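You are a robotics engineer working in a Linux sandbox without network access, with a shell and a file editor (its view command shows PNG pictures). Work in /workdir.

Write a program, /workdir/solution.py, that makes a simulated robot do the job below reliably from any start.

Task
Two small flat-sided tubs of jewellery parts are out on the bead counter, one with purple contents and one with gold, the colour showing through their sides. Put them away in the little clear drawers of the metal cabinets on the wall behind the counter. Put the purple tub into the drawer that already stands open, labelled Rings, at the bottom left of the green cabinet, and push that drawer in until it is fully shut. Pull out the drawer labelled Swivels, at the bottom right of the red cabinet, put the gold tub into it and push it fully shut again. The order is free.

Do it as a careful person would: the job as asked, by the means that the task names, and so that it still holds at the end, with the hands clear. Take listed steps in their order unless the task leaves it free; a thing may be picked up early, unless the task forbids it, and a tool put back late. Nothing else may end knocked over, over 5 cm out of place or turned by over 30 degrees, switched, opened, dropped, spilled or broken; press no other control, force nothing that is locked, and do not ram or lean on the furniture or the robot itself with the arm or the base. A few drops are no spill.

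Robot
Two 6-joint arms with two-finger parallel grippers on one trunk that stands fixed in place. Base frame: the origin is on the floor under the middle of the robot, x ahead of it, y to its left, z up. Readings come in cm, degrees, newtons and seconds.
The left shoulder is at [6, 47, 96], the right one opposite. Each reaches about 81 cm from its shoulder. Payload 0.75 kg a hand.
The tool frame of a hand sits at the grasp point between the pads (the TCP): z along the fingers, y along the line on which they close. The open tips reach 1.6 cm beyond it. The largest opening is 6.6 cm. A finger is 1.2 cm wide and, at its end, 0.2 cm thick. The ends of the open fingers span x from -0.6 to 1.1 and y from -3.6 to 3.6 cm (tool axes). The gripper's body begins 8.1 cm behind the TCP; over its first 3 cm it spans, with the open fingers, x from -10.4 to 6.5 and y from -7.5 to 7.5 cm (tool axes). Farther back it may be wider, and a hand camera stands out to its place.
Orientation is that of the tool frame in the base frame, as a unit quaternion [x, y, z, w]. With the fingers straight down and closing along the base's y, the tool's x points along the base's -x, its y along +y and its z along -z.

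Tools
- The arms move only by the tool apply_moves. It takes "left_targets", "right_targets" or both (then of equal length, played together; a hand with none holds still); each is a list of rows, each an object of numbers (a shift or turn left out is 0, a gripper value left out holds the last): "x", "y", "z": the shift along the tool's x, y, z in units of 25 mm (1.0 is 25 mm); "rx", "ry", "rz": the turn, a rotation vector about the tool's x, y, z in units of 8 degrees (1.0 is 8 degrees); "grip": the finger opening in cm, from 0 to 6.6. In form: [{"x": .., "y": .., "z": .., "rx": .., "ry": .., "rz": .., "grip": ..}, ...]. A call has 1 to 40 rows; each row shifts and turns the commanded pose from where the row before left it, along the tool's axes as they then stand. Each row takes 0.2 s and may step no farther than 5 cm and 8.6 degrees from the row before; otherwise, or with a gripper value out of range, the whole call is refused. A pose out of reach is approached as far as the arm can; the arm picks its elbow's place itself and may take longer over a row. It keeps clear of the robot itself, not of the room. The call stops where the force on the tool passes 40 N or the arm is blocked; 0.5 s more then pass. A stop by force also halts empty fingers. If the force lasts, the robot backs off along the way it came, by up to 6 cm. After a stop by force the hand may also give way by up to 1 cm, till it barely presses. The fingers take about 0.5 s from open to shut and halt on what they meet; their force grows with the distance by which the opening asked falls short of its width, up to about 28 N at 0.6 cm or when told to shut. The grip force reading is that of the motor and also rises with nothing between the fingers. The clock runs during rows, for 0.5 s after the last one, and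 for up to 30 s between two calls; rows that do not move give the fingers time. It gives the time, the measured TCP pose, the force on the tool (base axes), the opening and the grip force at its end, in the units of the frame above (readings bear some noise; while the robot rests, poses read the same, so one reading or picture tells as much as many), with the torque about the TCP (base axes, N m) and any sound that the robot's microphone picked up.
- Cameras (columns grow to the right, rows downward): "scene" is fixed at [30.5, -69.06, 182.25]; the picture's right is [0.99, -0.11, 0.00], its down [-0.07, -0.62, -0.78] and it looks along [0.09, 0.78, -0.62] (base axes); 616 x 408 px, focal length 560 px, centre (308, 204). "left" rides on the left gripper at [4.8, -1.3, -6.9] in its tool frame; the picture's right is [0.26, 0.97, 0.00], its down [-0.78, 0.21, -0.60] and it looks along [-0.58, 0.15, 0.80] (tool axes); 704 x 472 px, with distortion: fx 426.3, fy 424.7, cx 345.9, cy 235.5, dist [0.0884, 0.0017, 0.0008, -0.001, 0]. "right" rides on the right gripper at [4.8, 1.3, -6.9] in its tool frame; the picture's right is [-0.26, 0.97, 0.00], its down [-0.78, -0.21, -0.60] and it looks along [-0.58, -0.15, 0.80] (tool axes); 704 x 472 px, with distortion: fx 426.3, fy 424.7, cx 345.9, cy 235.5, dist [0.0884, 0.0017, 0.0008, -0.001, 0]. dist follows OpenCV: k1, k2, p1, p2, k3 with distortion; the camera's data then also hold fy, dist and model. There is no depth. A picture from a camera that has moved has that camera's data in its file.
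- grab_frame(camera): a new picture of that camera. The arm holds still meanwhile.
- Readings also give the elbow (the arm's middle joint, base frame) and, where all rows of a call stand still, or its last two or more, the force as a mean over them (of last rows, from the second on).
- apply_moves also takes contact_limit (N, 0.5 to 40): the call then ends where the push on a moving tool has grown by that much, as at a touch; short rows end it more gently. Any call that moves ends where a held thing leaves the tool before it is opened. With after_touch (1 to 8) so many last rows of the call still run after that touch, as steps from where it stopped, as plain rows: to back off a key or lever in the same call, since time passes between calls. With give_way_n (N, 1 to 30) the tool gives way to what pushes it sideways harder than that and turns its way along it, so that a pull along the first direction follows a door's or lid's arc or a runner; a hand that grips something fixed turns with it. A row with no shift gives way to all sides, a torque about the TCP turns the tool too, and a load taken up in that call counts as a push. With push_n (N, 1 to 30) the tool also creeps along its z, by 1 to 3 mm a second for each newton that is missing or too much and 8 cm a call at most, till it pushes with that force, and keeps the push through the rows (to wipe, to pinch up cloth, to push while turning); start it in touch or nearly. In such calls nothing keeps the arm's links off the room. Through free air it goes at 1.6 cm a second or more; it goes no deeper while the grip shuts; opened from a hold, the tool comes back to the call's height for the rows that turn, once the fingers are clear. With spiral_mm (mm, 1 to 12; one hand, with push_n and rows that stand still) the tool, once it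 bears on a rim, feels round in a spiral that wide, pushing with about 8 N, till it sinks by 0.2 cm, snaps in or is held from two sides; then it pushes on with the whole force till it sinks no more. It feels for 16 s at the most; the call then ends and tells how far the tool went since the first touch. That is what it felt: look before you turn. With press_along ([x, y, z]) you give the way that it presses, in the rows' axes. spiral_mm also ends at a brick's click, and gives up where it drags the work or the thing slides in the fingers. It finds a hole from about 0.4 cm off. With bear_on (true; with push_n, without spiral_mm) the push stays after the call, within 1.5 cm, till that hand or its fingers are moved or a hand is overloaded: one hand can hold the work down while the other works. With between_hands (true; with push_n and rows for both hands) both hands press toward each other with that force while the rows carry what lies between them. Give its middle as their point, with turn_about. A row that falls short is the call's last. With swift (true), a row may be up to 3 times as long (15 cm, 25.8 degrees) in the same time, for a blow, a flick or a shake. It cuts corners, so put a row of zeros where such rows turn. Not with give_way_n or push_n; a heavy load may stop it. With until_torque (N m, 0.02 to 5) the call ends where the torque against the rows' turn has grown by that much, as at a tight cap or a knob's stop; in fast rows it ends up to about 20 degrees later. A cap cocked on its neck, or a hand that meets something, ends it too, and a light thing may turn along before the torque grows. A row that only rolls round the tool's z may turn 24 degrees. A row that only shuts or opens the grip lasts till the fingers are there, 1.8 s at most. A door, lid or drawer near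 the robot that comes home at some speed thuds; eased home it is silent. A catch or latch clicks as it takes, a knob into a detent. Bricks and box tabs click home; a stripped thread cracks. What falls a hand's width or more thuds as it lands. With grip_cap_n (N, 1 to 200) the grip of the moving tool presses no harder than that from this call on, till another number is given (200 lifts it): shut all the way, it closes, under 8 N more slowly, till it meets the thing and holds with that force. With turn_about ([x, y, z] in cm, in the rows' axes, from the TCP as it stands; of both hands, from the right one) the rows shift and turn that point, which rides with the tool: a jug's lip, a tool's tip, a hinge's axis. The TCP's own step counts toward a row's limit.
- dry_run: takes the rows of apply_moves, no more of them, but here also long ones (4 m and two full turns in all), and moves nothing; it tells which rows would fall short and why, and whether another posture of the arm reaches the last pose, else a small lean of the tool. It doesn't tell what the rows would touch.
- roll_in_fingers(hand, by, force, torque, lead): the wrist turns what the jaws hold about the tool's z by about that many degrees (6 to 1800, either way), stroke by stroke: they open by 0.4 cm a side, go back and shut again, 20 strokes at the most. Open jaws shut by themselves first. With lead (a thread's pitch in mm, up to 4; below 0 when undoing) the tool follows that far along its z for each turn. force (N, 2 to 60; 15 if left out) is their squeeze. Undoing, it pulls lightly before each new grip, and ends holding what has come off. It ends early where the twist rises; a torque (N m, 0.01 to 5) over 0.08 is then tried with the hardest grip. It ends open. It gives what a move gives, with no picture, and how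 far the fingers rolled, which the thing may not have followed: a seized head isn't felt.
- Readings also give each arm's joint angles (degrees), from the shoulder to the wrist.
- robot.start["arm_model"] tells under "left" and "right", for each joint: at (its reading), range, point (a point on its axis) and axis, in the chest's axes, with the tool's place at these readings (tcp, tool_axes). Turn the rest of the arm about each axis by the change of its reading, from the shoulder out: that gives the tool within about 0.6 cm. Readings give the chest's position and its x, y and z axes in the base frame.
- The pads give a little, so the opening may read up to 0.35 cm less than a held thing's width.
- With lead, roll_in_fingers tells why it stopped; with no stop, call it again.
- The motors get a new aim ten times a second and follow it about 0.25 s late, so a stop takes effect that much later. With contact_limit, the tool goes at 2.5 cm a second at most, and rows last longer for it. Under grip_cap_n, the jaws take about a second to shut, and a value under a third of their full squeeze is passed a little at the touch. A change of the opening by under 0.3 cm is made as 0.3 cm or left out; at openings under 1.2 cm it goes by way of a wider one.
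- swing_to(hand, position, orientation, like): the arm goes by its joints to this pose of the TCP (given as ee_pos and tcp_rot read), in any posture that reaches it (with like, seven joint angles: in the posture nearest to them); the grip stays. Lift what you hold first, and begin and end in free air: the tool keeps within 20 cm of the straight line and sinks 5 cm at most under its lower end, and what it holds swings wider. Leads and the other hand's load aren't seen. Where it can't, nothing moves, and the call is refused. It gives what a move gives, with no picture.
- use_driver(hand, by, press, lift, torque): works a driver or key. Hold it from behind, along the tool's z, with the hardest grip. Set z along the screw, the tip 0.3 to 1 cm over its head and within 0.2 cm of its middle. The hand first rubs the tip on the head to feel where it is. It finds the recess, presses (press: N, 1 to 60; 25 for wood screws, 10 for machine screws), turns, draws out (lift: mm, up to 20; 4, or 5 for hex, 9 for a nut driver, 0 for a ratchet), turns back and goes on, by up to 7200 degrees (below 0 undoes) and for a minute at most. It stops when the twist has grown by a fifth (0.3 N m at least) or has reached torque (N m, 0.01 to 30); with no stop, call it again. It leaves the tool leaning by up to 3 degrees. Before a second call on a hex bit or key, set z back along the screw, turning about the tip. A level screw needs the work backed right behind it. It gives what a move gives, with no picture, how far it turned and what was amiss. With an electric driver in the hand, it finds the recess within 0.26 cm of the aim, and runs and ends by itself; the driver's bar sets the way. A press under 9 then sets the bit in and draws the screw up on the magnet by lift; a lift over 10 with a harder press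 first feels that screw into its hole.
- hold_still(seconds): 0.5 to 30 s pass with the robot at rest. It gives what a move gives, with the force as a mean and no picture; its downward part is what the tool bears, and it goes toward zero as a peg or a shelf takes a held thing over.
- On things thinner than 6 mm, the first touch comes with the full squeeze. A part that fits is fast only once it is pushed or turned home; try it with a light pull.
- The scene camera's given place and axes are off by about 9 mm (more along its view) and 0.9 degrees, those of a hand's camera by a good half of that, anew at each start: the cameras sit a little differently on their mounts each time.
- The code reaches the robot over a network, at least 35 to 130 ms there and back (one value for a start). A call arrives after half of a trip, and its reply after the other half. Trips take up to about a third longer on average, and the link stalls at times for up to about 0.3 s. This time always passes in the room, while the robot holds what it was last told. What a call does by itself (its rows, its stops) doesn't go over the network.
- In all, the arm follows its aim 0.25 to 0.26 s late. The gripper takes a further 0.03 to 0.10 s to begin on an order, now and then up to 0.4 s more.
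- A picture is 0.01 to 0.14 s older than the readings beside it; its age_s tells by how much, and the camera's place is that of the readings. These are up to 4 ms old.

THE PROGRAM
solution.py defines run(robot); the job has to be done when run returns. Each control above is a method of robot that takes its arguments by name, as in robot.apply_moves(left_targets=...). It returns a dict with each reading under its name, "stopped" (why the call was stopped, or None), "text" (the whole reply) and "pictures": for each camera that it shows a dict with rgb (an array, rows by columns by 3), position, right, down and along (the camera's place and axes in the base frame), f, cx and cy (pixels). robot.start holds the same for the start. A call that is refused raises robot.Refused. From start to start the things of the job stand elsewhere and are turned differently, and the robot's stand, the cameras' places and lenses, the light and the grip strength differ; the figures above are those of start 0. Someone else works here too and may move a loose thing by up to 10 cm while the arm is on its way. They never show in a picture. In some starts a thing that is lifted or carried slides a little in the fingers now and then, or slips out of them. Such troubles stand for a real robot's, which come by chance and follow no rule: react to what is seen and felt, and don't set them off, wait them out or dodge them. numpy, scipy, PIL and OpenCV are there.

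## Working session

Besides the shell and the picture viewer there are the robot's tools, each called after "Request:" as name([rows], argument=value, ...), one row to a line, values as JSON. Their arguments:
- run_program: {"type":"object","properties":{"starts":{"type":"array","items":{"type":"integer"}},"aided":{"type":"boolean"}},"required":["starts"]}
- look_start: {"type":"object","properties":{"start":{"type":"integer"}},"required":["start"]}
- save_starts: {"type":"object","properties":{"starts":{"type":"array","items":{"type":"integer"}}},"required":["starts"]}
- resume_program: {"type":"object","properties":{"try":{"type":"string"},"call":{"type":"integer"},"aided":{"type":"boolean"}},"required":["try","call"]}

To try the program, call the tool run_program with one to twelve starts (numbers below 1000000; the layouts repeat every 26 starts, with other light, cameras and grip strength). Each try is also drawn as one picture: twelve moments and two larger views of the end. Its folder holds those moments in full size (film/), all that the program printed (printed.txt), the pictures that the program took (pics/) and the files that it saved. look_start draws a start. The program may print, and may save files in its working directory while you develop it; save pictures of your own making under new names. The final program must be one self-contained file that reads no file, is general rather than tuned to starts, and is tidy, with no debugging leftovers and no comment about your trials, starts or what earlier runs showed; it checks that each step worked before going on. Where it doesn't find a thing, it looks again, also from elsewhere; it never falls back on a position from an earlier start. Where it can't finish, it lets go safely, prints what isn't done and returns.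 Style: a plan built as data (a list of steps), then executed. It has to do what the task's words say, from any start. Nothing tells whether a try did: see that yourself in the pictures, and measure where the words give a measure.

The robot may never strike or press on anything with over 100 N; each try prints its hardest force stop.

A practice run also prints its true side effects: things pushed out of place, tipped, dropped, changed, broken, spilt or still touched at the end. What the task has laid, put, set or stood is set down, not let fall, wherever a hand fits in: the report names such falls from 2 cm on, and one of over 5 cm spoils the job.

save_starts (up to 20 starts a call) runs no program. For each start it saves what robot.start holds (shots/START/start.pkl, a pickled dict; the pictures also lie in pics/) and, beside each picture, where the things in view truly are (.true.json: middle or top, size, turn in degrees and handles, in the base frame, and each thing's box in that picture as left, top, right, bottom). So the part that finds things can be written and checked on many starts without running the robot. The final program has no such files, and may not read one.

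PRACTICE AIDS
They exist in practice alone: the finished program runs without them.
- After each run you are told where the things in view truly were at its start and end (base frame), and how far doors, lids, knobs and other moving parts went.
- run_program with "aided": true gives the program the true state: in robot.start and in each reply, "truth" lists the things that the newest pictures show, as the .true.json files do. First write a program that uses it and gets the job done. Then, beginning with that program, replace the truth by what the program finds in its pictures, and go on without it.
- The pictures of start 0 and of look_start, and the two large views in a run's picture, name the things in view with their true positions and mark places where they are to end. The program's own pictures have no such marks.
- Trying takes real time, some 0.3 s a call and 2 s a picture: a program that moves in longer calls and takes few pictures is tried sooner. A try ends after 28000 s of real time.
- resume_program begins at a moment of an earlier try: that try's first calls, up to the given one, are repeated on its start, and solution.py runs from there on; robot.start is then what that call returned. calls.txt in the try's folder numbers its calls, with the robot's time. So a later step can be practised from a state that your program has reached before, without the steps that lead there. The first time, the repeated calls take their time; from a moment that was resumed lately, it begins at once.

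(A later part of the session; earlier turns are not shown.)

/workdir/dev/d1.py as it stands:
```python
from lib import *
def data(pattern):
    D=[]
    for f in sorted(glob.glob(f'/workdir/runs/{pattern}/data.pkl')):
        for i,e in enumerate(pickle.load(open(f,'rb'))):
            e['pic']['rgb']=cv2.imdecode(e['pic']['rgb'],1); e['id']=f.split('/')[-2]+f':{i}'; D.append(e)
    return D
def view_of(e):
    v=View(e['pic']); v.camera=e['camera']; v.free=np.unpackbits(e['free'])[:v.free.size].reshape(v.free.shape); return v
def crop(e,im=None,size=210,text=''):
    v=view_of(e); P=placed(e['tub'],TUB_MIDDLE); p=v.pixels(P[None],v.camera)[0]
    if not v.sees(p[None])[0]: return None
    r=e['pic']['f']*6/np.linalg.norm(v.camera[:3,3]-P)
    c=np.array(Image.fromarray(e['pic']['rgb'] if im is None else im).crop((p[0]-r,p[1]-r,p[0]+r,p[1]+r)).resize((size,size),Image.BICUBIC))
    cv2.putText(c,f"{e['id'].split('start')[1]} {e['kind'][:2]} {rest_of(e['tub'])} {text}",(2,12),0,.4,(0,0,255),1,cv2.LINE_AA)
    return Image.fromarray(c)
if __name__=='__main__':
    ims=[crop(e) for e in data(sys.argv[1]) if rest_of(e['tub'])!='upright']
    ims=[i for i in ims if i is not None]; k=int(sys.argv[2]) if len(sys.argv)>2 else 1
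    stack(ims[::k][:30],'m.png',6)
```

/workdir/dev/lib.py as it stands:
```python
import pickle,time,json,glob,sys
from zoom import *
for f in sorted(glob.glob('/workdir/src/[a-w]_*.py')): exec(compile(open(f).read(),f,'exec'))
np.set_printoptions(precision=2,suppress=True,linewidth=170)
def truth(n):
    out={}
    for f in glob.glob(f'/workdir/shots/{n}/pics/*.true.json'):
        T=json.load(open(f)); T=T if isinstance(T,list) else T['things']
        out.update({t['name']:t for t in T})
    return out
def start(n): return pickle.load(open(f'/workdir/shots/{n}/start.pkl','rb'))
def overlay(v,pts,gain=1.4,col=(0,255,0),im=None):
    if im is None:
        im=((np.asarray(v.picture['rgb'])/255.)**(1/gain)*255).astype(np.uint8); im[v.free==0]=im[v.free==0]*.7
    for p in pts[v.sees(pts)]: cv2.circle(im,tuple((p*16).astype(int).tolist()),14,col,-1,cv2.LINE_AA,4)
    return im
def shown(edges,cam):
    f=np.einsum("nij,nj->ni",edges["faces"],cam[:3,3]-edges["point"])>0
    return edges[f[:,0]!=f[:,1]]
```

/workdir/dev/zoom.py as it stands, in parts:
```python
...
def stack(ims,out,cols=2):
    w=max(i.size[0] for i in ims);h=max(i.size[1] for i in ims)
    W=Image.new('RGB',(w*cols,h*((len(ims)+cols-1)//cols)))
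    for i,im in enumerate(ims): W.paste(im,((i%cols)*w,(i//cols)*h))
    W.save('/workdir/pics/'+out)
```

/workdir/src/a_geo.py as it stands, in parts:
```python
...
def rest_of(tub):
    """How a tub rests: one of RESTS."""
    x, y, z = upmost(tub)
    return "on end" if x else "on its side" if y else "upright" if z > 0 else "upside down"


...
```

Request:
run_program(starts=[11,0,18,22,28,33], aided=true)

```text
start 11: the program ran to its end; ended at 326 s after 172 calls; force stops 1, the hardest at 40 N; side effects: none; picture: runs/015_start11/film.png
truly, at the start (base frame, cm): rings tub middle [30.4, -16.0, 87.4], turned 86.0 degrees; rings compartment top [59.6, -22.8, 98.8], turned -90.0 degrees; rings drawer middle [61.4, -22.8, 100.4], slid to 11.5 (shut 0.0, open 11.5); swivels drawer middle [72.9, -8.8, 100.4], slid to 0.0 (shut 0.0, open 11.5); swivels tub middle [27.8, -8.0, 87.4], turned 162.0 degrees; spare jar cap middle [38.0, 51.0, 94.1], turned -90.0 degrees; spare jar middle [38.0, 51.0, 90.2], turned -90.0 degrees; glass gravel jar cap middle [38.0, 63.0, 94.1], turned -90.0 degrees; kettle lid middle [41.1, -53.5, 107.5], turned to -0.0 degrees (shut 0.0, open 82.0); glass gravel jar middle [38.0, 63.0, 90.2], turned -90.0 degrees; measuring jug middle [51.5, 65.0, 93.2], turned 0.0 degrees; bead jar cap middle [38.0, 75.0, 94.1], turned -90.0 degrees; sequin bowl middle [50.3, 33.0, 88.8], turned 0.0 degrees; bead jar middle [38.0, 75.0, 90.2], turned -90.0 degrees; fish tub middle [70.1, -31.0, 120.1], turned -89.0 degrees; suckers tub middle [70.1, -22.8, 126.7], turned -95.0 degrees
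truly, at the end (base frame, cm): rings tub middle [25.1, -6.6, 87.4], turned -52.0 degrees; rings compartment top [59.6, -22.8, 98.8], turned -90.0 degrees; rings drawer middle [61.4, -22.8, 100.4], slid to 11.5 (shut 0.0, open 11.5); swivels drawer middle [72.9, -8.8, 100.4], slid to 0.0 (shut 0.0, open 11.5); swivels tub middle [35.4, -6.2, 87.4], turned 28.0 degrees; kettle lid middle [41.1, -53.5, 107.5], turned to -0.0 degrees (shut 0.0, open 82.0); portion cup middle [48.3, 0.0, 89.3], turned 0.0 degrees; kettle middle [41.0, -56.3, 97.4], turned -90.0 degrees; portion cup middle [48.3, 9.0, 89.3], turned 0.0 degrees; kettle base middle [41.0, -53.2, 87.1], turned -90.0 degrees; sequin spoon middle [48.3, 19.0, 86.7], turned 0.0 degrees; drops tub middle [70.1, -0.6, 120.1], turned -92.0 degrees; paws tub middle [70.1, -47.4, 126.7], turned -91.0 degrees; tabs tub middle [70.1, -8.8, 113.5], turned -89.0 degrees; boats tub middle [70.1, -39.2, 120.1], turned -92.0 degrees; bugles tub middle [70.1, -8.8, 120.1], turned -92.0 degrees
truly, parts that move: rings drawer slides from 0 (shut) to 115 (open) mm: 115 at the start, 115 to 115 on the way, 115 at the end; swivels drawer slides from 0 (shut) to 115 (open) mm: 0 at the start, 0 to 0 on the way, 0 at the end; kettle lid turns from 0 (shut) to 82 (open) degrees: -0 at the start, -0 to -0 on the way, -0 at the end; kettle switch turns from 0 (shut) to 14 (open) degrees: 0 at the start, 0 to 0 on the way, 0 at the end; loops drawer slides from 0 (shut) to 115 (open) mm: 0 at the start, 0 to 0 on the way, 0 at the end; pom poms drawer slides from 0 (shut) to 115 (open) mm: 0 at the start, 0 to 0 on the way, 0 at the end; tabs drawer slides from 0 (shut) to 115 (open) mm: -0 at the start, -0 to -0 on the way, -0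 at the end; cones drawer slides from 0 (shut) to 115 (open) mm: -0 at the start, -0 to -0 on the way, -0 at the end

start 0: the program ran to its end; ended at 250 s after 152 calls; force stops 0; side effects: none; picture: runs/015_start0/film.png
truly, at the start (base frame, cm): rings tub middle [39.1, 5.9, 87.4], turned 98.0 degrees; rings compartment top [59.6, 12.2, 98.8], turned -90.0 degrees; rings drawer middle [61.4, 12.2, 100.4], slid to 11.5 (shut 0.0, open 11.5); swivels drawer middle [72.9, 26.2, 100.4], slid to 0.0 (shut 0.0, open 11.5); swivels tub middle [31.3, 21.9, 87.4], turned -159.0 degrees; kettle lid middle [41.1, -18.5, 107.5], turned to -0.0 degrees (shut 0.0, open 82.0); kettle middle [41.0, -21.3, 97.4], turned -90.0 degrees; portion cup middle [36.0, 37.8, 89.3], turned 0.0 degrees; portion cup middle [36.0, 46.8, 89.3], turned 0.0 degrees; numbers tub middle [70.1, 26.2, 126.7], turned -87.0 degrees; kettle base middle [41.0, -18.2, 87.1], turned -90.0 degrees; axles tub middle [70.1, 26.2, 133.3], turned -91.0 degrees; seals tub middle [70.1, -28.8, 113.5], turned -87.0 degrees; drops drawer middle [72.9, 34.4, 120.2], slid to 0.0 (shut 0.0, open 11.5); bugles drawer middle [72.9, 26.2, 120.2], slid to -0.0 (shut 0.0, open 11.5); letters drawer middle [72.9, 34.4, 126.8], slid to 0.0 (shut 0.0, open 11.5)
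truly, at the end (base frame, cm): rings tub middle [35.9, 22.4, 89.1], turned 149.0 degrees; rings compartment top [59.6, 12.2, 98.8], turned -90.0 degrees; rings drawer middle [61.4, 12.2, 100.4], slid to 11.5 (shut 0.0, open 11.5); swivels drawer middle [72.9, 26.2, 100.4], slid to 0.0 (shut 0.0, open 11.5); swivels tub middle [29.7, 12.3, 87.4], turned -30.0 degrees; kettle lid middle [41.1, -18.5, 107.5], turned to -0.0 degrees (shut 0.0, open 82.0); portion cup middle [36.0, 37.8, 89.3], turned 0.0 degrees; kettle middle [41.0, -21.3, 97.4], turned -90.0 degrees; suckers tub middle [70.1, 12.2, 126.7], turned -95.0 degrees; fish tub middle [70.1, 4.0, 120.1], turned -89.0 degrees; portion cup middle [36.0, 46.8, 89.3], turned 0.0 degrees; snow drawer middle [72.9, 12.2, 113.6], slid to -0.0 (shut 0.0, open 11.5); numbers tub middle [70.1, 26.2, 126.7], turned -87.0 degrees; crowns drawer middle [72.9, 12.2, 120.2], slid to 0.0 (shut 0.0, open 11.5); wax drawer middle [72.9, 12.2, 107.0], slid to 0.0 (shut 0.0, open 11.5); tabs drawer middle [72.9, 26.2, 113.6], slid to -0.0 (shut 0.0, open 11.5)
truly, parts that move: rings drawer slides from 0 (shut) to 115 (open) mm: 115 at the start, 115 to 115 on the way, 115 at the end; swivels drawer slides from 0 (shut) to 115 (open) mm: 0 at the start, 0 to 0 on the way, 0 at the end; kettle lid turns from 0 (shut) to 82 (open) degrees: -0 at the start, -0 to -0 on the way, -0 at the end; drops drawer slides from 0 (shut) to 115 (open) mm: 0 at the start, 0 to 0 on the way, 0 at the end; bugles drawer slides from 0 (shut) to 115 (open) mm: -0 at the start, -0 to -0 on the way, -0 at the end; letters drawer slides from 0 (shut) to 115 (open) mm: 0 at the start, 0 to 0 on the way, 0 at the end; snow drawer slides from 0 (shut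) to 115 (open) mm: -0 at the start, -0 to -0 on the way, -0 at the end; wax drawer slides from 0 (shut) to 115 (open) mm: 0 at the start, 0 to 0 on the way, 0 at the end

start 18: the program ran to its end; ended at 92 s after 36 calls; force stops 0; side effects: none; picture: runs/015_start18/film.png
truly, at the start (base frame, cm): rings tub middle [29.4, -15.7, 87.4], turned 170.0 degrees; rings compartment top [59.6, -12.8, 98.8], turned -90.0 degrees; rings drawer middle [61.4, -12.8, 100.4], slid to 11.5 (shut 0.0, open 11.5); swivels drawer middle [72.9, 1.2, 100.4], slid to 0.0 (shut 0.0, open 11.5); swivels tub middle [34.9, -6.0, 87.4], turned -103.0 degrees; kettle lid middle [41.1, -43.5, 107.5], turned to -0.0 degrees (shut 0.0, open 82.0); kettle middle [41.0, -46.3, 97.4], turned -90.0 degrees; kettle switch middle [31.3, -48.7, 89.8], turned to 0.0 degrees (shut 0.0, open 14.0); spare jar cap middle [38.0, 61.0, 94.1], turned -90.0 degrees; spare jar middle [38.0, 61.0, 90.2], turned -90.0 degrees; kettle base middle [41.0, -43.2, 87.1], turned -90.0 degrees; sequin bowl middle [48.7, 43.0, 88.8], turned 0.0 degrees; glass gravel jar cap middle [38.0, 73.0, 94.1], turned -90.0 degrees; glass gravel jar middle [38.0, 73.0, 90.2], turned -90.0 degrees; sequin spoon middle [46.7, 29.0, 86.7], turned 0.0 degrees; frames tub middle [70.1, -45.6, 113.5], turned -94.0 degrees
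truly, at the end (base frame, cm): rings tub middle [28.3, -21.0, 87.4], turned 169.0 degrees; rings compartment top [59.6, -12.8, 98.8], turned -90.0 degrees; rings drawer middle [61.4, -12.8, 100.4], slid to 11.5 (shut 0.0, open 11.5); swivels drawer middle [72.9, 1.2, 100.4], slid to 0.0 (shut 0.0, open 11.5); swivels tub middle [31.5, -7.1, 89.1], turned -119.0 degrees; portion cup middle [46.7, 10.0, 89.3], turned 0.0 degrees; spare jar cap middle [38.0, 61.0, 94.1], turned -90.0 degrees; kettle lid middle [41.1, -43.5, 107.5], turned to -0.0 degrees (shut 0.0, open 82.0); kettle base middle [41.0, -43.2, 87.1], turned -90.0 degrees; spare jar middle [38.0, 61.0, 90.2], turned -90.0 degrees; kettle middle [41.0, -46.3, 97.4], turned -90.0 degrees; sequin bowl middle [48.7, 43.0, 88.8], turned 0.0 degrees; kettle switch middle [31.3, -48.7, 89.8], turned to 0.0 degrees (shut 0.0, open 14.0); portion cup middle [46.7, 19.0, 89.3], turned 0.0 degrees; glass gravel jar cap middle [38.0, 73.0, 94.1], turned -90.0 degrees; moons tub middle [70.1, 42.2, 120.1], turned -93.0 degrees
truly, parts that move: rings drawer slides from 0 (shut) to 115 (open) mm: 115 at the start, 115 to 115 on the way, 115 at the end; swivels drawer slides from 0 (shut) to 115 (open) mm: 0 at the start, 0 to 0 on the way, 0 at the end; kettle lid turns from 0 (shut) to 82 (open) degrees: -0 at the start, -0 to -0 on the way, -0 at the end; kettle switch turns from 0 (shut) to 14 (open) degrees: 0 at the start, 0 to 0 on the way, 0 at the end; snow drawer slides from 0 (shut) to 115 (open) mm: -0 at the start, -0 to -0 on the way, -0 at the end; wax drawer slides from 0 (shut) to 115 (open) mm: 0 at the start, 0 to 0 on the way, 0 at the end; crowns drawer slides from 0 (shut) to 115 (open) mm: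 0 at the start, 0 to 0 on the way, 0 at the end; suns drawer slides from 0 (shut) to 115 (open) mm: 0 at the start, 0 to 0 on the way, 0 at the end

start 22: the program ran to its end; ended at 324 s after 171 calls; force stops 0; side effects: none; picture: runs/015_start22/film.png
truly, at the start (base frame, cm): rings tub middle [28.7, 2.6, 87.4], turned 171.0 degrees; rings drawer middle [61.4, -2.8, 100.4], slid to 11.5 (shut 0.0, open 11.5); swivels drawer middle [72.9, 11.2, 100.4], slid to 0.0 (shut 0.0, open 11.5); swivels tub middle [36.1, 7.2, 87.4], turned 13.0 degrees; kettle lid middle [41.1, -33.5, 107.5], turned to -0.0 degrees (shut 0.0, open 82.0); kettle middle [41.0, -36.3, 97.4], turned -90.0 degrees; kettle switch middle [31.3, -38.7, 89.8], turned to 0.0 degrees (shut 0.0, open 14.0); sequin bowl middle [38.0, 55.8, 88.8], turned 0.0 degrees; sequin spoon middle [36.0, 41.8, 86.7], turned 0.0 degrees; portion cup middle [36.0, 31.8, 89.3], turned 0.0 degrees; spare jar cap middle [38.0, 71.0, 94.1], turned -90.0 degrees; kettle base middle [41.0, -33.2, 87.1], turned -90.0 degrees; spare jar middle [38.0, 71.0, 90.2], turned -90.0 degrees; portion cup middle [36.0, 22.8, 89.3], turned 0.0 degrees; seals tub middle [70.1, -43.8, 113.5], turned -87.0 degrees; coins tub middle [70.1, -43.8, 106.9], turned -92.0 degrees
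truly, at the end (base frame, cm): 
truly, parts that move: rings drawer slides from 0 (shut) to 115 (open) mm: 115 at the start, 115 to 115 on the way, 115 at the end; swivels drawer slides from 0 (shut) to 115 (open) mm: 0 at the start, 0 to 0 on the way, 0 at the end; kettle lid turns from 0 (shut) to 82 (open) degrees: -0 at the start, -0 to -0 on the way, -0 at the end; kettle switch turns from 0 (shut) to 14 (open) degrees: 0 at the start, 0 to 0 on the way, 0 at the end; snow drawer slides from 0 (shut) to 115 (open) mm: -0 at the start, -0 to -0 on the way, -0 at the end; wax drawer slides from 0 (shut) to 115 (open) mm: 0 at the start, 0 to 0 on the way, 0 at the end; suns drawer slides from 0 (shut) to 115 (open) mm: 0 at the start, 0 to 0 on the way, 0 at the end; crowns drawer slides from 0 (shut) to 115 (open) mm: 0 at the start, 0 to 0 on the way, 0 at the end

start 28: the program ran to its end; ended at 322 s after 171 calls; force stops 0; side effects: none; picture: runs/015_start28/film.png
truly, at the start (base frame, cm): rings tub middle [33.2, -26.3, 87.4], turned -34.0 degrees; rings compartment top [59.6, -22.8, 98.8], turned -90.0 degrees; rings drawer middle [61.4, -22.8, 100.4], slid to 11.5 (shut 0.0, open 11.5); swivels drawer middle [72.9, -8.8, 100.4], slid to 0.0 (shut 0.0, open 11.5); swivels tub middle [36.2, -2.6, 87.4], turned -26.0 degrees; swivels compartment top [71.1, -8.8, 98.8], turned -90.0 degrees; kettle lid middle [41.1, -53.5, 107.5], turned to -0.0 degrees (shut 0.0, open 82.0); spare jar cap middle [38.0, 51.0, 94.1], turned -90.0 degrees; kettle middle [41.0, -56.3, 97.4], turned -90.0 degrees; glass gravel jar cap middle [38.0, 63.0, 94.1], turned -90.0 degrees; spare jar middle [38.0, 51.0, 90.2], turned -90.0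 degrees; kettle switch middle [31.3, -58.7, 89.8], turned to 0.0 degrees (shut 0.0, open 14.0); kettle base middle [41.0, -53.2, 87.1], turned -90.0 degrees; glass gravel jar middle [38.0, 63.0, 90.2], turned -90.0 degrees; measuring jug middle [51.5, 65.0, 93.2], turned 0.0 degrees; bead jar cap middle [38.0, 75.0, 94.1], turned -90.0 degrees
truly, at the end (base frame, cm): rings tub middle [30.1, -18.7, 88.3], turned -120.0 degrees; rings compartment top [59.6, -22.8, 98.8], turned -90.0 degrees; rings drawer middle [61.4, -22.8, 100.4], slid to 11.5 (shut 0.0, open 11.5); swivels drawer middle [72.9, -8.8, 100.4], slid to 0.0 (shut 0.0, open 11.5); swivels tub middle [35.5, 1.5, 87.4], turned -151.0 degrees; swivels compartment top [71.1, -8.8, 98.8], turned -90.0 degrees; spare jar cap middle [38.0, 51.0, 94.1], turned -90.0 degrees; portion cup middle [47.9, 0.0, 89.3], turned 0.0 degrees; glass gravel jar cap middle [38.0, 63.0, 94.1], turned -90.0 degrees; spare jar middle [38.0, 51.0, 90.2], turned -90.0 degrees; portion cup middle [47.9, 9.0, 89.3], turned 0.0 degrees; glass gravel jar middle [38.0, 63.0, 90.2], turned -90.0 degrees; tabs tub middle [70.1, -8.8, 113.5], turned -89.0 degrees; bugles tub middle [70.1, -8.8, 120.1], turned -92.0 degrees; cones tub middle [70.1, -8.8, 106.9], turned -89.0 degrees; measuring jug middle [51.5, 65.0, 93.2], turned 0.0 degrees
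truly, parts that move: rings drawer slides from 0 (shut) to 115 (open) mm: 115 at the start, 115 to 115 on the way, 115 at the end; swivels drawer slides from 0 (shut) to 115 (open) mm: 0 at the start, 0 to 0 on the way, 0 at the end; kettle lid turns from 0 (shut) to 82 (open) degrees: -0 at the start, -0 to -0 on the way, -0 at the end; kettle switch turns from 0 (shut) to 14 (open) degrees: 0 at the start, 0 to 0 on the way, 0 at the end; snow drawer slides from 0 (shut) to 115 (open) mm: -0 at the start, -0 to -0 on the way, -0 at the end; wax drawer slides from 0 (shut) to 115 (open) mm: 0 at the start, 0 to 0 on the way, 0 at the end; crowns drawer slides from 0 (shut) to 115 (open) mm: 0 at the start, 0 to 0 on the way, 0 at the end; suns drawer slides from 0 (shut) to 115 (open) mm: 0 at the start, 0 to 0 on the way, 0 at the end

start 33: the program crashed; ended at 60 s after 19 calls; force stops 0; side effects: swivels tub is still touched; picture: runs/015_start33/film.png
truly, at the start (base frame, cm): rings tub middle [29.3, -17.9, 87.4], turned 151.0 degrees; rings drawer middle [61.4, -22.8, 100.4], slid to 11.5 (shut 0.0, open 11.5); swivels drawer middle [72.9, -8.8, 100.4], slid to 0.0 (shut 0.0, open 11.5); swivels tub middle [27.8, -2.7, 87.4], turned -169.0 degrees; kettle lid middle [41.1, -53.5, 107.5], turned to -0.0 degrees (shut 0.0, open 82.0); spare jar cap middle [38.0, 51.0, 94.1], turned -90.0 degrees; kettle middle [41.0, -56.3, 97.4], turned -90.0 degrees; glass gravel jar cap middle [38.0, 63.0, 94.1], turned -90.0 degrees; spare jar middle [38.0, 51.0, 90.2], turned -90.0 degrees; kettle switch middle [31.3, -58.7, 89.8], turned to 0.0 degrees (shut 0.0, open 14.0); sequin bowl middle [38.0, 38.4, 88.8], turned 0.0 degrees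; kettle base middle [41.0, -53.2, 87.1], turned -90.0 degrees; glass gravel jar middle [38.0, 63.0, 90.2], turned -90.0 degrees; measuring jug middle [51.5, 65.0, 93.2], turned 0.0 degrees; bead jar cap middle [38.0, 75.0, 94.1], turned -90.0 degrees; sequin spoon middle [36.0, 24.4, 86.7], turned 0.0 degrees
truly, at the end (base frame, cm): rings tub middle [29.3, -17.9, 87.4], turned 151.0 degrees; rings drawer middle [61.4, -22.8, 100.4], slid to 11.5 (shut 0.0, open 11.5); swivels drawer middle [72.9, -8.8, 100.4], slid to 0.0 (shut 0.0, open 11.5); swivels tub middle [27.5, -5.1, 108.3], turned -168.0 degrees; spare jar cap middle [38.0, 51.0, 94.1], turned -90.0 degrees; glass gravel jar cap middle [38.0, 63.0, 94.1], turned -90.0 degrees; portion cup middle [36.0, 5.4, 89.3], turned 0.0 degrees; spare jar middle [38.0, 51.0, 90.2], turned -90.0 degrees; sequin bowl middle [38.0, 38.4, 88.8], turned 0.0 degrees; glass gravel jar middle [38.0, 63.0, 90.2], turned -90.0 degrees; portion cup middle [36.0, 14.4, 89.3], turned 0.0 degrees; measuring jug middle [51.5, 65.0, 93.2], turned 0.0 degrees; bead jar cap middle [38.0, 75.0, 94.1], turned -90.0 degrees; sequin spoon middle [36.0, 24.4, 86.7], turned 0.0 degrees; bead jar middle [38.0, 75.0, 90.2], turned -90.0 degrees; tiles tub middle [70.1, 46.2, 113.5], turned -91.0 degrees
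truly, parts that move: rings drawer slides from 0 (shut) to 115 (open) mm: 115 at the start, 115 to 115 on the way, 115 at the end; swivels drawer slides from 0 (shut) to 115 (open) mm: 0 at the start, 0 to 0 on the way, 0 at the end; kettle lid turns from 0 (shut) to 82 (open) degrees: -0 at the start, -0 to -0 on the way, -0 at the end; kettle switch turns from 0 (shut) to 14 (open) degrees: 0 at the start, 0 to 0 on the way, 0 at the end; snow drawer slides from 0 (shut) to 115 (open) mm: -0 at the start, -0 to -0 on the way, -0 at the end; wax drawer slides from 0 (shut) to 115 (open) mm: 0 at the start, 0 to 0 on the way, 0 at the end; crowns drawer slides from 0 (shut) to 115 (open) mm: 0 at the start, 0 to 0 on the way, 0 at the end; suns drawer slides from 0 (shut) to 115 (open) mm: 0 at the start, 0 to 0 on the way, 0 at the end
Traceback (most recent call last):
  File "solution.py", line 1545, in run
    if not job.take(grasp, colour): say("lost"); break
           ~~~~~~~~^^^^^^^^^^^^^^^
  File "solution.py", line 1433, in g
    try: r = f(self, *a, **k)
             ~^^^^^^^^^^^^^^^
  File "solution.py", line 1233, in take
    self.check_hold(arm, view)
    ~~~~~~~~~~~~~~~^^^^^^^^^^^
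  File "solution.py", line 1242, in check_hold
    raise Trouble("the tub is not in the fingers as it should be")
<run_path>.Trouble: the tub is not in the fingers as it should be

During handling of the above exception, another exception occurred:

Traceback (most recent call last):
  File "solution.py", line 1551, in run
    say("TROUBLE", e); job.recover(); job.rest(); job.scene(); t = TR[name]; h = t["foot_top_z"][1] - 86
                       ~~~~~~~~~~~^^
  File "solution.py", line 1433, in g
    try: r = f(self, *a, **k)
             ~^^^^^^^^^^^^^^^
  File "solution.py", line 1362, in recover
    self.set_down(arm, self.spot_for_held(arm))
                       ~~~~~~~~~~~~~~~~~~^^^^^
  File "solution.py", line 1380, in spot_for_held
    raise Trouble("there is no free place for the tub")
<run_path>.Trouble: there is no free place for the tub
```

```bash
cd /workdir; for s in 11 0 18 22 28; do echo == $s; grep "STATE\|TROUBLE\|STOP\|no move\|lost" runs/015_start$s/dev.txt | cut -c1-135; done; echo; cut -c1-160 runs/015_start33/dev.txt | tail -14; cut -c1-160 runs/015_start18/dev.txt | tail -14; cd dev; python d1.py '015*' 1 >/dev/null; python - <<'EOF'
from d1 import *
ims=[crop(e) for e in data('015*') if rest_of(e['tub'])!='upright' and e['colour']=='gold' and e['kind']!='scene']
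ims=[i for i in ims if i is not None]; print(len(ims)); stack(ims[::2][:36],'m.png',6)
EOF
```

```text
== 11
 STATE on end [33.85 23.34 89.15] h-33 s90 truly [35.3, 1.4, 89.1] -22.8 120.0 90 [86.0, 92.3]
 STATE on its side [41.15 12.66 88.35] h-60 s90 truly [40.3, -10.7, 88.3] -22.8 -60.0 90 [86.0, 90.7]
 STATE on end [36.15 24.66 89.15] h30 s90 truly [35.2, 1.4, 89.1] -22.8 120.0 90 [86.0, 92.3]
 STATE upside down [35. 16. 86.] h120 s180 truly [35.2, 1.4, 89.1] -22.8 120.0 90 [86.0, 92.3]
  STOP stopped in row 9 (right hand): the force on the tool passed its limit at 40 N (the readings are from after the stop); the comman
 STATE on end [30.66 14.85 89.15] h57 s90 truly [25.1, -6.6, 87.4] -22.8 -52.0 0 [86.0, 88.7]
 TROUBLE the fingers closed to 0.0 cm, not on the purple tub
 STATE FELL upright [25.1  16.2  88.65] h38 s0 truly [25.1, -6.6, 87.4] -22.8 -52.0 0 [86.0, 88.7]
== 0
 STATE on end [28.85 11.34 89.15] h-150 s90 truly [29.8, 24.1, 89.1] 12.2 -61.0 90 [86.0, 92.3]
 STATE on its side [38.85  8.66 88.35] h-120 s90 truly [39.6, 20.2, 88.3] 12.2 -115.0 90 [86.0, 90.7]
 STATE on end [30.   17.32 89.15] h-153 s90 truly [29.6, 28.5, 89.1] 12.2 0.0 90 [86.0, 92.3]
 STATE upside down [30.  0. 86.] h60 s180 truly [29.7, 12.3, 87.4] 12.2 -30.0 180 [86.0, 88.7]
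 STATE on end [40.66  9.15 89.15] h60 s90 truly [39.7, 20.3, 89.1] 12.2 150.0 90 [86.0, 92.3]
  STOP stopped in row 5 (left hand): the held thing left the tool; the commanded pose is now the measured one [0.8, -0.2, 0.9] [-0.1, -
 TROUBLE the tub slipped out of the fingers
 STATE FELL on end [35.22  9.06 89.15] h-121 s90 truly [35.9, 22.4, 89.1] 12.2 149.0 90 [86.0, 92.3]
== 18
  STOP stopped in row 5 (right hand): the held thing left the tool; the commanded pose is now the measured one [-0.1, 0.1, -0.3] [0.9, 
 TROUBLE the tub slipped out of the fingers
 STATE FELL on end [32.66  5.06 89.15] h-29 s90 truly [31.5, -7.1, 89.1] -12.8 -119.0 90 [86.0, 92.3]
 lost
== 22
 STATE on end [28.85 -8.66 89.15] h-150 s90 truly [30.2, -10.5, 89.1] -2.8 120.0 90 [86.0, 92.3]
 STATE on its side [40.   -2.67 88.35] h-0 s90 truly [40.1, -6.8, 88.3] -2.8 42.0 90 [86.0, 90.7]
 STATE on end [41.33  8.   89.15] h0 s90 truly [39.7, 5.6, 89.1] -2.8 -89.0 90 [86.0, 92.3]
 STATE upside down [35. -8. 86.] h-120 s180 truly [39.7, 5.6, 89.1] -2.8 -89.0 90 [86.0, 92.3]
 STATE on end [30.66 14.85 89.15] h-60 s90 truly [28.7, 2.6, 87.4] -2.8 171.0 0 [86.0, 88.7]
 TROUBLE the fingers closed to 0.0 cm, not on the purple tub
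 STATE FELL upright [28.7   5.4  88.65] h-99 s0 truly [28.7, 2.6, 87.4] -2.8 171.0 0 [86.0, 88.7]
== 28
 STATE on end [38.67 12.   89.15] h180 s90 truly [40.1, -10.6, 89.1] -22.8 90.0 90 [86.0, 92.3]
 STATE on its side [40.   25.32 88.35] h-0 s90 truly [40.3, 1.1, 88.3] -22.8 11.0 90 [86.0, 90.7]
 STATE on end [36.33 12.   89.15] h0 s90 truly [36.0, -10.7, 89.1] -22.8 -91.0 90 [86.0, 92.3]
 STATE upside down [35. 24. 86.] h120 s180 truly [35.5, 1.5, 87.4] -22.8 -151.0 180 [86.0, 88.7]
 STATE on end [35.66 10.85 89.15] h57 s90 truly [35.6, -10.7, 89.1] -22.8 28.0 90 [86.0, 92.3]
 STATE on its side [30.    2.67 88.35] h0 s90 truly [30.1, -18.7, 88.3] -22.8 -120.0 90 [86.0, 90.7]

 > find purple
  #1 scene tubs [27.78 19.94 88.48] h104 s0 gold [29.05  4.57 88.83] h61 s0 purple
 #2 t33 locate Rings 11.48 n434 0.70 corr [-0.19  0.51  0.37 -5.25 -1.67  4.5 ]
 > take gold
  #4 lid n86 1.00 change [-0.47 -0.47 -0.28 -0.09  0.3  -2.31] at [27.31 19.47 88.19] h101 s0
  grip 0 -> 4.6 32.3N moved [-0.05 -0.02 -0.06]
     TRUE swivels tub [27.8 17.8 96.3] yaw -169.0 tilt 70
  #5 held n39 0.52 change [ -1.14   0.28   2.5   -0.53 -27.75   1.31] op 4.6
  !  the tub is not in the fingers as it should be
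 TROUBLE the tub is not in the fingers as it should be
 > recover
     TRUE swivels tub [ 27.5  17.7 108.3] yaw -168.0 tilt 70
  #6 scene tubs [29.04  4.55 88.88] h61 s0 purple
  !  there is no free place for the tub
  #4 lid n79 1.00 change [ 0.19 -0.16  0.1  -0.22 -0.58 -0.97] at [35.05  6.49 88.73] h-13 s1
  grip 0 -> 4.58 32.9N moved [-0.04 -0.05 -0.06]
  STOP stopped in row 5 (right hand): the held thing left the tool; the commanded pose is now the measured one [-0.1, 0.1, -0.3] [0.9, 6.8, 1.8]
  !  the tub slipped out of the fingers
 TROUBLE the tub slipped out of the fingers
 > recover
 > rest
    TRUE swivels tub [31.5  5.7 89.1] yaw -119.0 tilt 90
 #5 t62 locate Rings 11.48 n381 0.74 corr [ 0.52  0.53 -0.64  1.9   0.21  1.48]
 STATE FELL on end [32.66  5.06 89.15] h-29 s90 truly [31.5, -7.1, 89.1] -12.8 -119.0 90 [86.0, 92.3]
 > take purple
     TRUE rings tub [28.3 -8.2 87.4] yaw 169.0 tilt 0
  #10 lid n13 0.15 change [ 0.3   1.48 -0.14  0.05 -0.01  0.25] at [29.55 -1.66 88.73] h79 s0
 lost
72
```

View /workdir/pics/m.png

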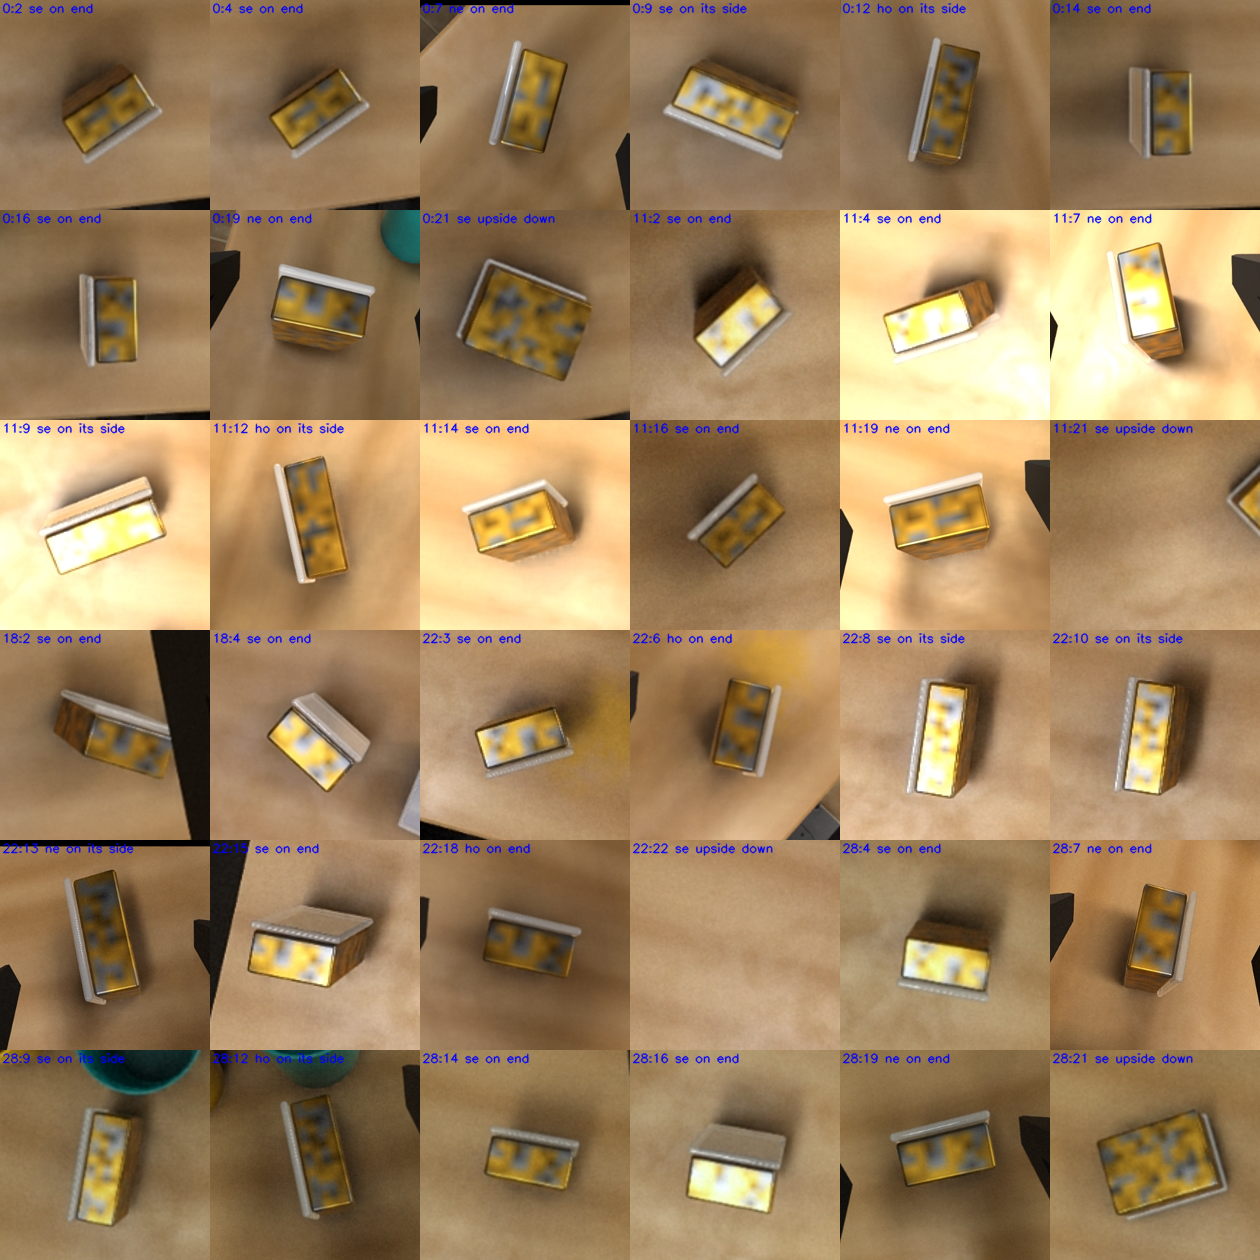

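```bash
cd /workdir; wc -l src/*.py; cat mk.sh; cat src/a_geo.py
```

```text
  149 src/a_geo.py
  393 src/b_vis.py
  236 src/c_arm.py
  233 src/d_room.py
  407 src/e_job.py
   76 src/z_dev.py
 1494 total
#!/bin/bash
cd /workdir; if [ "$1" = final ]; then cat src/[a-w]_*.py > solution.py; else cat src/[a-w]_*.py src/z_dev.py $1 > solution.py; fi; python -m py_compile solution.py
"""Put the purple tub into the Rings drawer and the gold tub into the Swivels drawer.

Lengths are in cm, angles in degrees, and poses are 4 x 4 matrices. The room frame has the axes of
the base frame, shifted so that the Rings drawer lies at y = 0. The arm's readings are too rough
for drawers this small, so each hand is steered by its camera, which is first located against its
own fingers and then against the cabinets.

The fingers are too thick to go down into a drawer beside a tub. A tub is therefore held at one
end, lowered with its other end down until that end is on the drawer's floor, and then let go.
"""
import itertools
from collections import namedtuple

import cv2
import numpy as np
from scipy.spatial.transform import Rotation

X, Y, Z = np.eye(3)

# The furniture, in the room frame.
COUNTER_Z, COUNTER_X = 86.0, 23.0
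DRAWER_Y = {"Rings": 0.0, "Swivels": 14.0}
COLUMN_PITCH, ROW_PITCH, TRAVEL = 8.2, 6.6, 11.5
HANDLE_X, HANDLE_Z, HANDLE_HALF = 64.2, 100.2, (0.25, 1.47, 0.53)
FRONT_X, FRONT_Z, FRONT_HALF = 65.82, 101.55, (3.61, 3.05)
LABEL_Z, LABEL_HALF = 102.53, (3.11, 0.92)
FRAME_X, FRAME_Z, FRAME_SIDE = 65.97, 97.82, 4.29
FLOOR_Z, RIM_Z, INNER_HALF, OUTER_HALF = 98.8, 104.3, 3.3, 3.5

# A tub's frame lies in the middle of its lid, with x along its length and z up.
TUB_LENGTH, TUB_WIDTH, TUB_HEIGHT = 6.3, 4.7, 2.65

# The gripper, in the tool frame. A finger's sections are (z, least x, most x, inner y, outer y).
WIDE, TIP_Z = 6.6, 1.58
FINGER = np.array([(TIP_Z, -0.03, 0.94, 0.0, 0.23), (-3.3, -1.8, 1.95, 0.46, 2.3),
                   (-4.7, -2.6, 3.1, 0.6, 2.9), (-5.5, -2.7, 3.1, 0.7, 3.0)])


class Trouble(Exception):
    """A step did not work out."""


# ---------------------------------------------------------------- geometry

def unit(vector):
    return np.asarray(vector, float) / np.linalg.norm(vector)


def turn(axis, degrees):
    i, j = {"x": (1, 2), "y": (2, 0), "z": (0, 1)}[axis]
    cos, sin = np.cos(np.radians(degrees)), np.sin(np.radians(degrees))
    matrix = np.eye(3)
    matrix[i, i], matrix[i, j], matrix[j, i], matrix[j, j] = cos, -sin, sin, cos
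    return matrix


def pose(position, rotation=np.eye(3)):
    matrix = np.eye(4)
    matrix[:3, :3], matrix[:3, 3] = rotation, position
    return matrix


def pointing(heading, tilt, lean=0.0, at=(0, 0, 0)):
    """A tool pose whose fingers tilt from straight down toward the heading, camera on top."""
    rotation = turn("z", heading) @ turn("x", lean) @ turn("y", -tilt) @ turn("x", 180)
    return pose(at, rotation)


def shifted(frame, shift):
    return pose(frame[:3, 3] + shift, frame[:3, :3])


def nudged(frame, change):
    """The frame shifted and turned about its own origin; change may be a stack of 6-vectors."""
    change = np.asarray(change, float)
    out = np.broadcast_to(frame, change.shape[:-1] + (4, 4)).copy()
    out[..., :3, 3] += change[..., :3]
    spin = Rotation.from_rotvec(np.radians(change[..., 3:6])).as_matrix()
    out[..., :3, :3] = spin @ frame[:3, :3]
    return out


def offset(start, end):
    """The change that nudges start into end."""
    spin = Rotation.from_matrix(end[:3, :3] @ start[:3, :3].T).as_rotvec()
    return np.r_[end[:3, 3] - start[:3, 3], np.degrees(spin)]


def distance(one, other):
    return np.linalg.norm(one[:3, 3] - other[:3, 3])


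def heading_of(frame):
    return np.degrees(np.arctan2(frame[1, 0], frame[0, 0]))


def slant(frame):
    """How far a frame's z leans from the vertical."""
    return np.degrees(np.arccos(np.clip(frame[2, 2], -1, 1)))


def upmost(frame):
    """The axis of a frame, with its sign, that points most nearly up."""
    axis = np.abs(frame[2, :3]).argmax()
    return np.sign(frame[2, axis]) * np.eye(3)[axis]


def level(frame):
    """The frame turned so that this axis points straight up."""
    lean = np.cross(frame[:3, :3] @ upmost(frame), Z) + 1e-12
    return nudged(frame, np.r_[0, 0, 0, unit(lean) * np.degrees(np.arcsin(np.linalg.norm(lean)))])


def with_point_at(frame, point, place):
    """The frame shifted so that this point of it lies at that place."""
    return pose(place - frame[:3, :3] @ point, frame[:3, :3])


def placed(frame, points):
    return points @ frame[:3, :3].T + frame[:3, 3]


def spread(*sigmas):
    return np.diag(np.square(sigmas))


def finger_corners(opening, side, sections):
    return np.array([(x, side * (opening / 2 + y), z) for z, x0, x1, y0, y1 in sections
                     for x in (x0, x1) for y in (y0, y1)])


TUB_SIZE, TUB_MIDDLE = np.array([TUB_LENGTH, TUB_WIDTH, TUB_HEIGHT]), -TUB_HEIGHT / 2 * Z
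TUB_CORNERS = TUB_MIDDLE + TUB_SIZE * list(itertools.product((-0.5, 0.5), repeat=3))
RESTS = {"upright": np.eye(3), "on end": turn("y", 90), "on its side": turn("x", 90),
         "upside down": turn("x", 180)}


def rest_of(tub):
    """How a tub rests: one of RESTS."""
    x, y, z = upmost(tub)
    return "on end" if x else "on its side" if y else "upright" if z > 0 else "upside down"


def resting(rest, x, y, heading):
    """The pose of a tub that rests on the counter in this way."""
    rotation = turn("z", heading) @ RESTS[rest]
    height = np.abs(rotation[2]) @ TUB_SIZE
    return with_point_at(pose(np.zeros(3), rotation), TUB_MIDDLE, (x, y, COUNTER_Z + height / 2))
```

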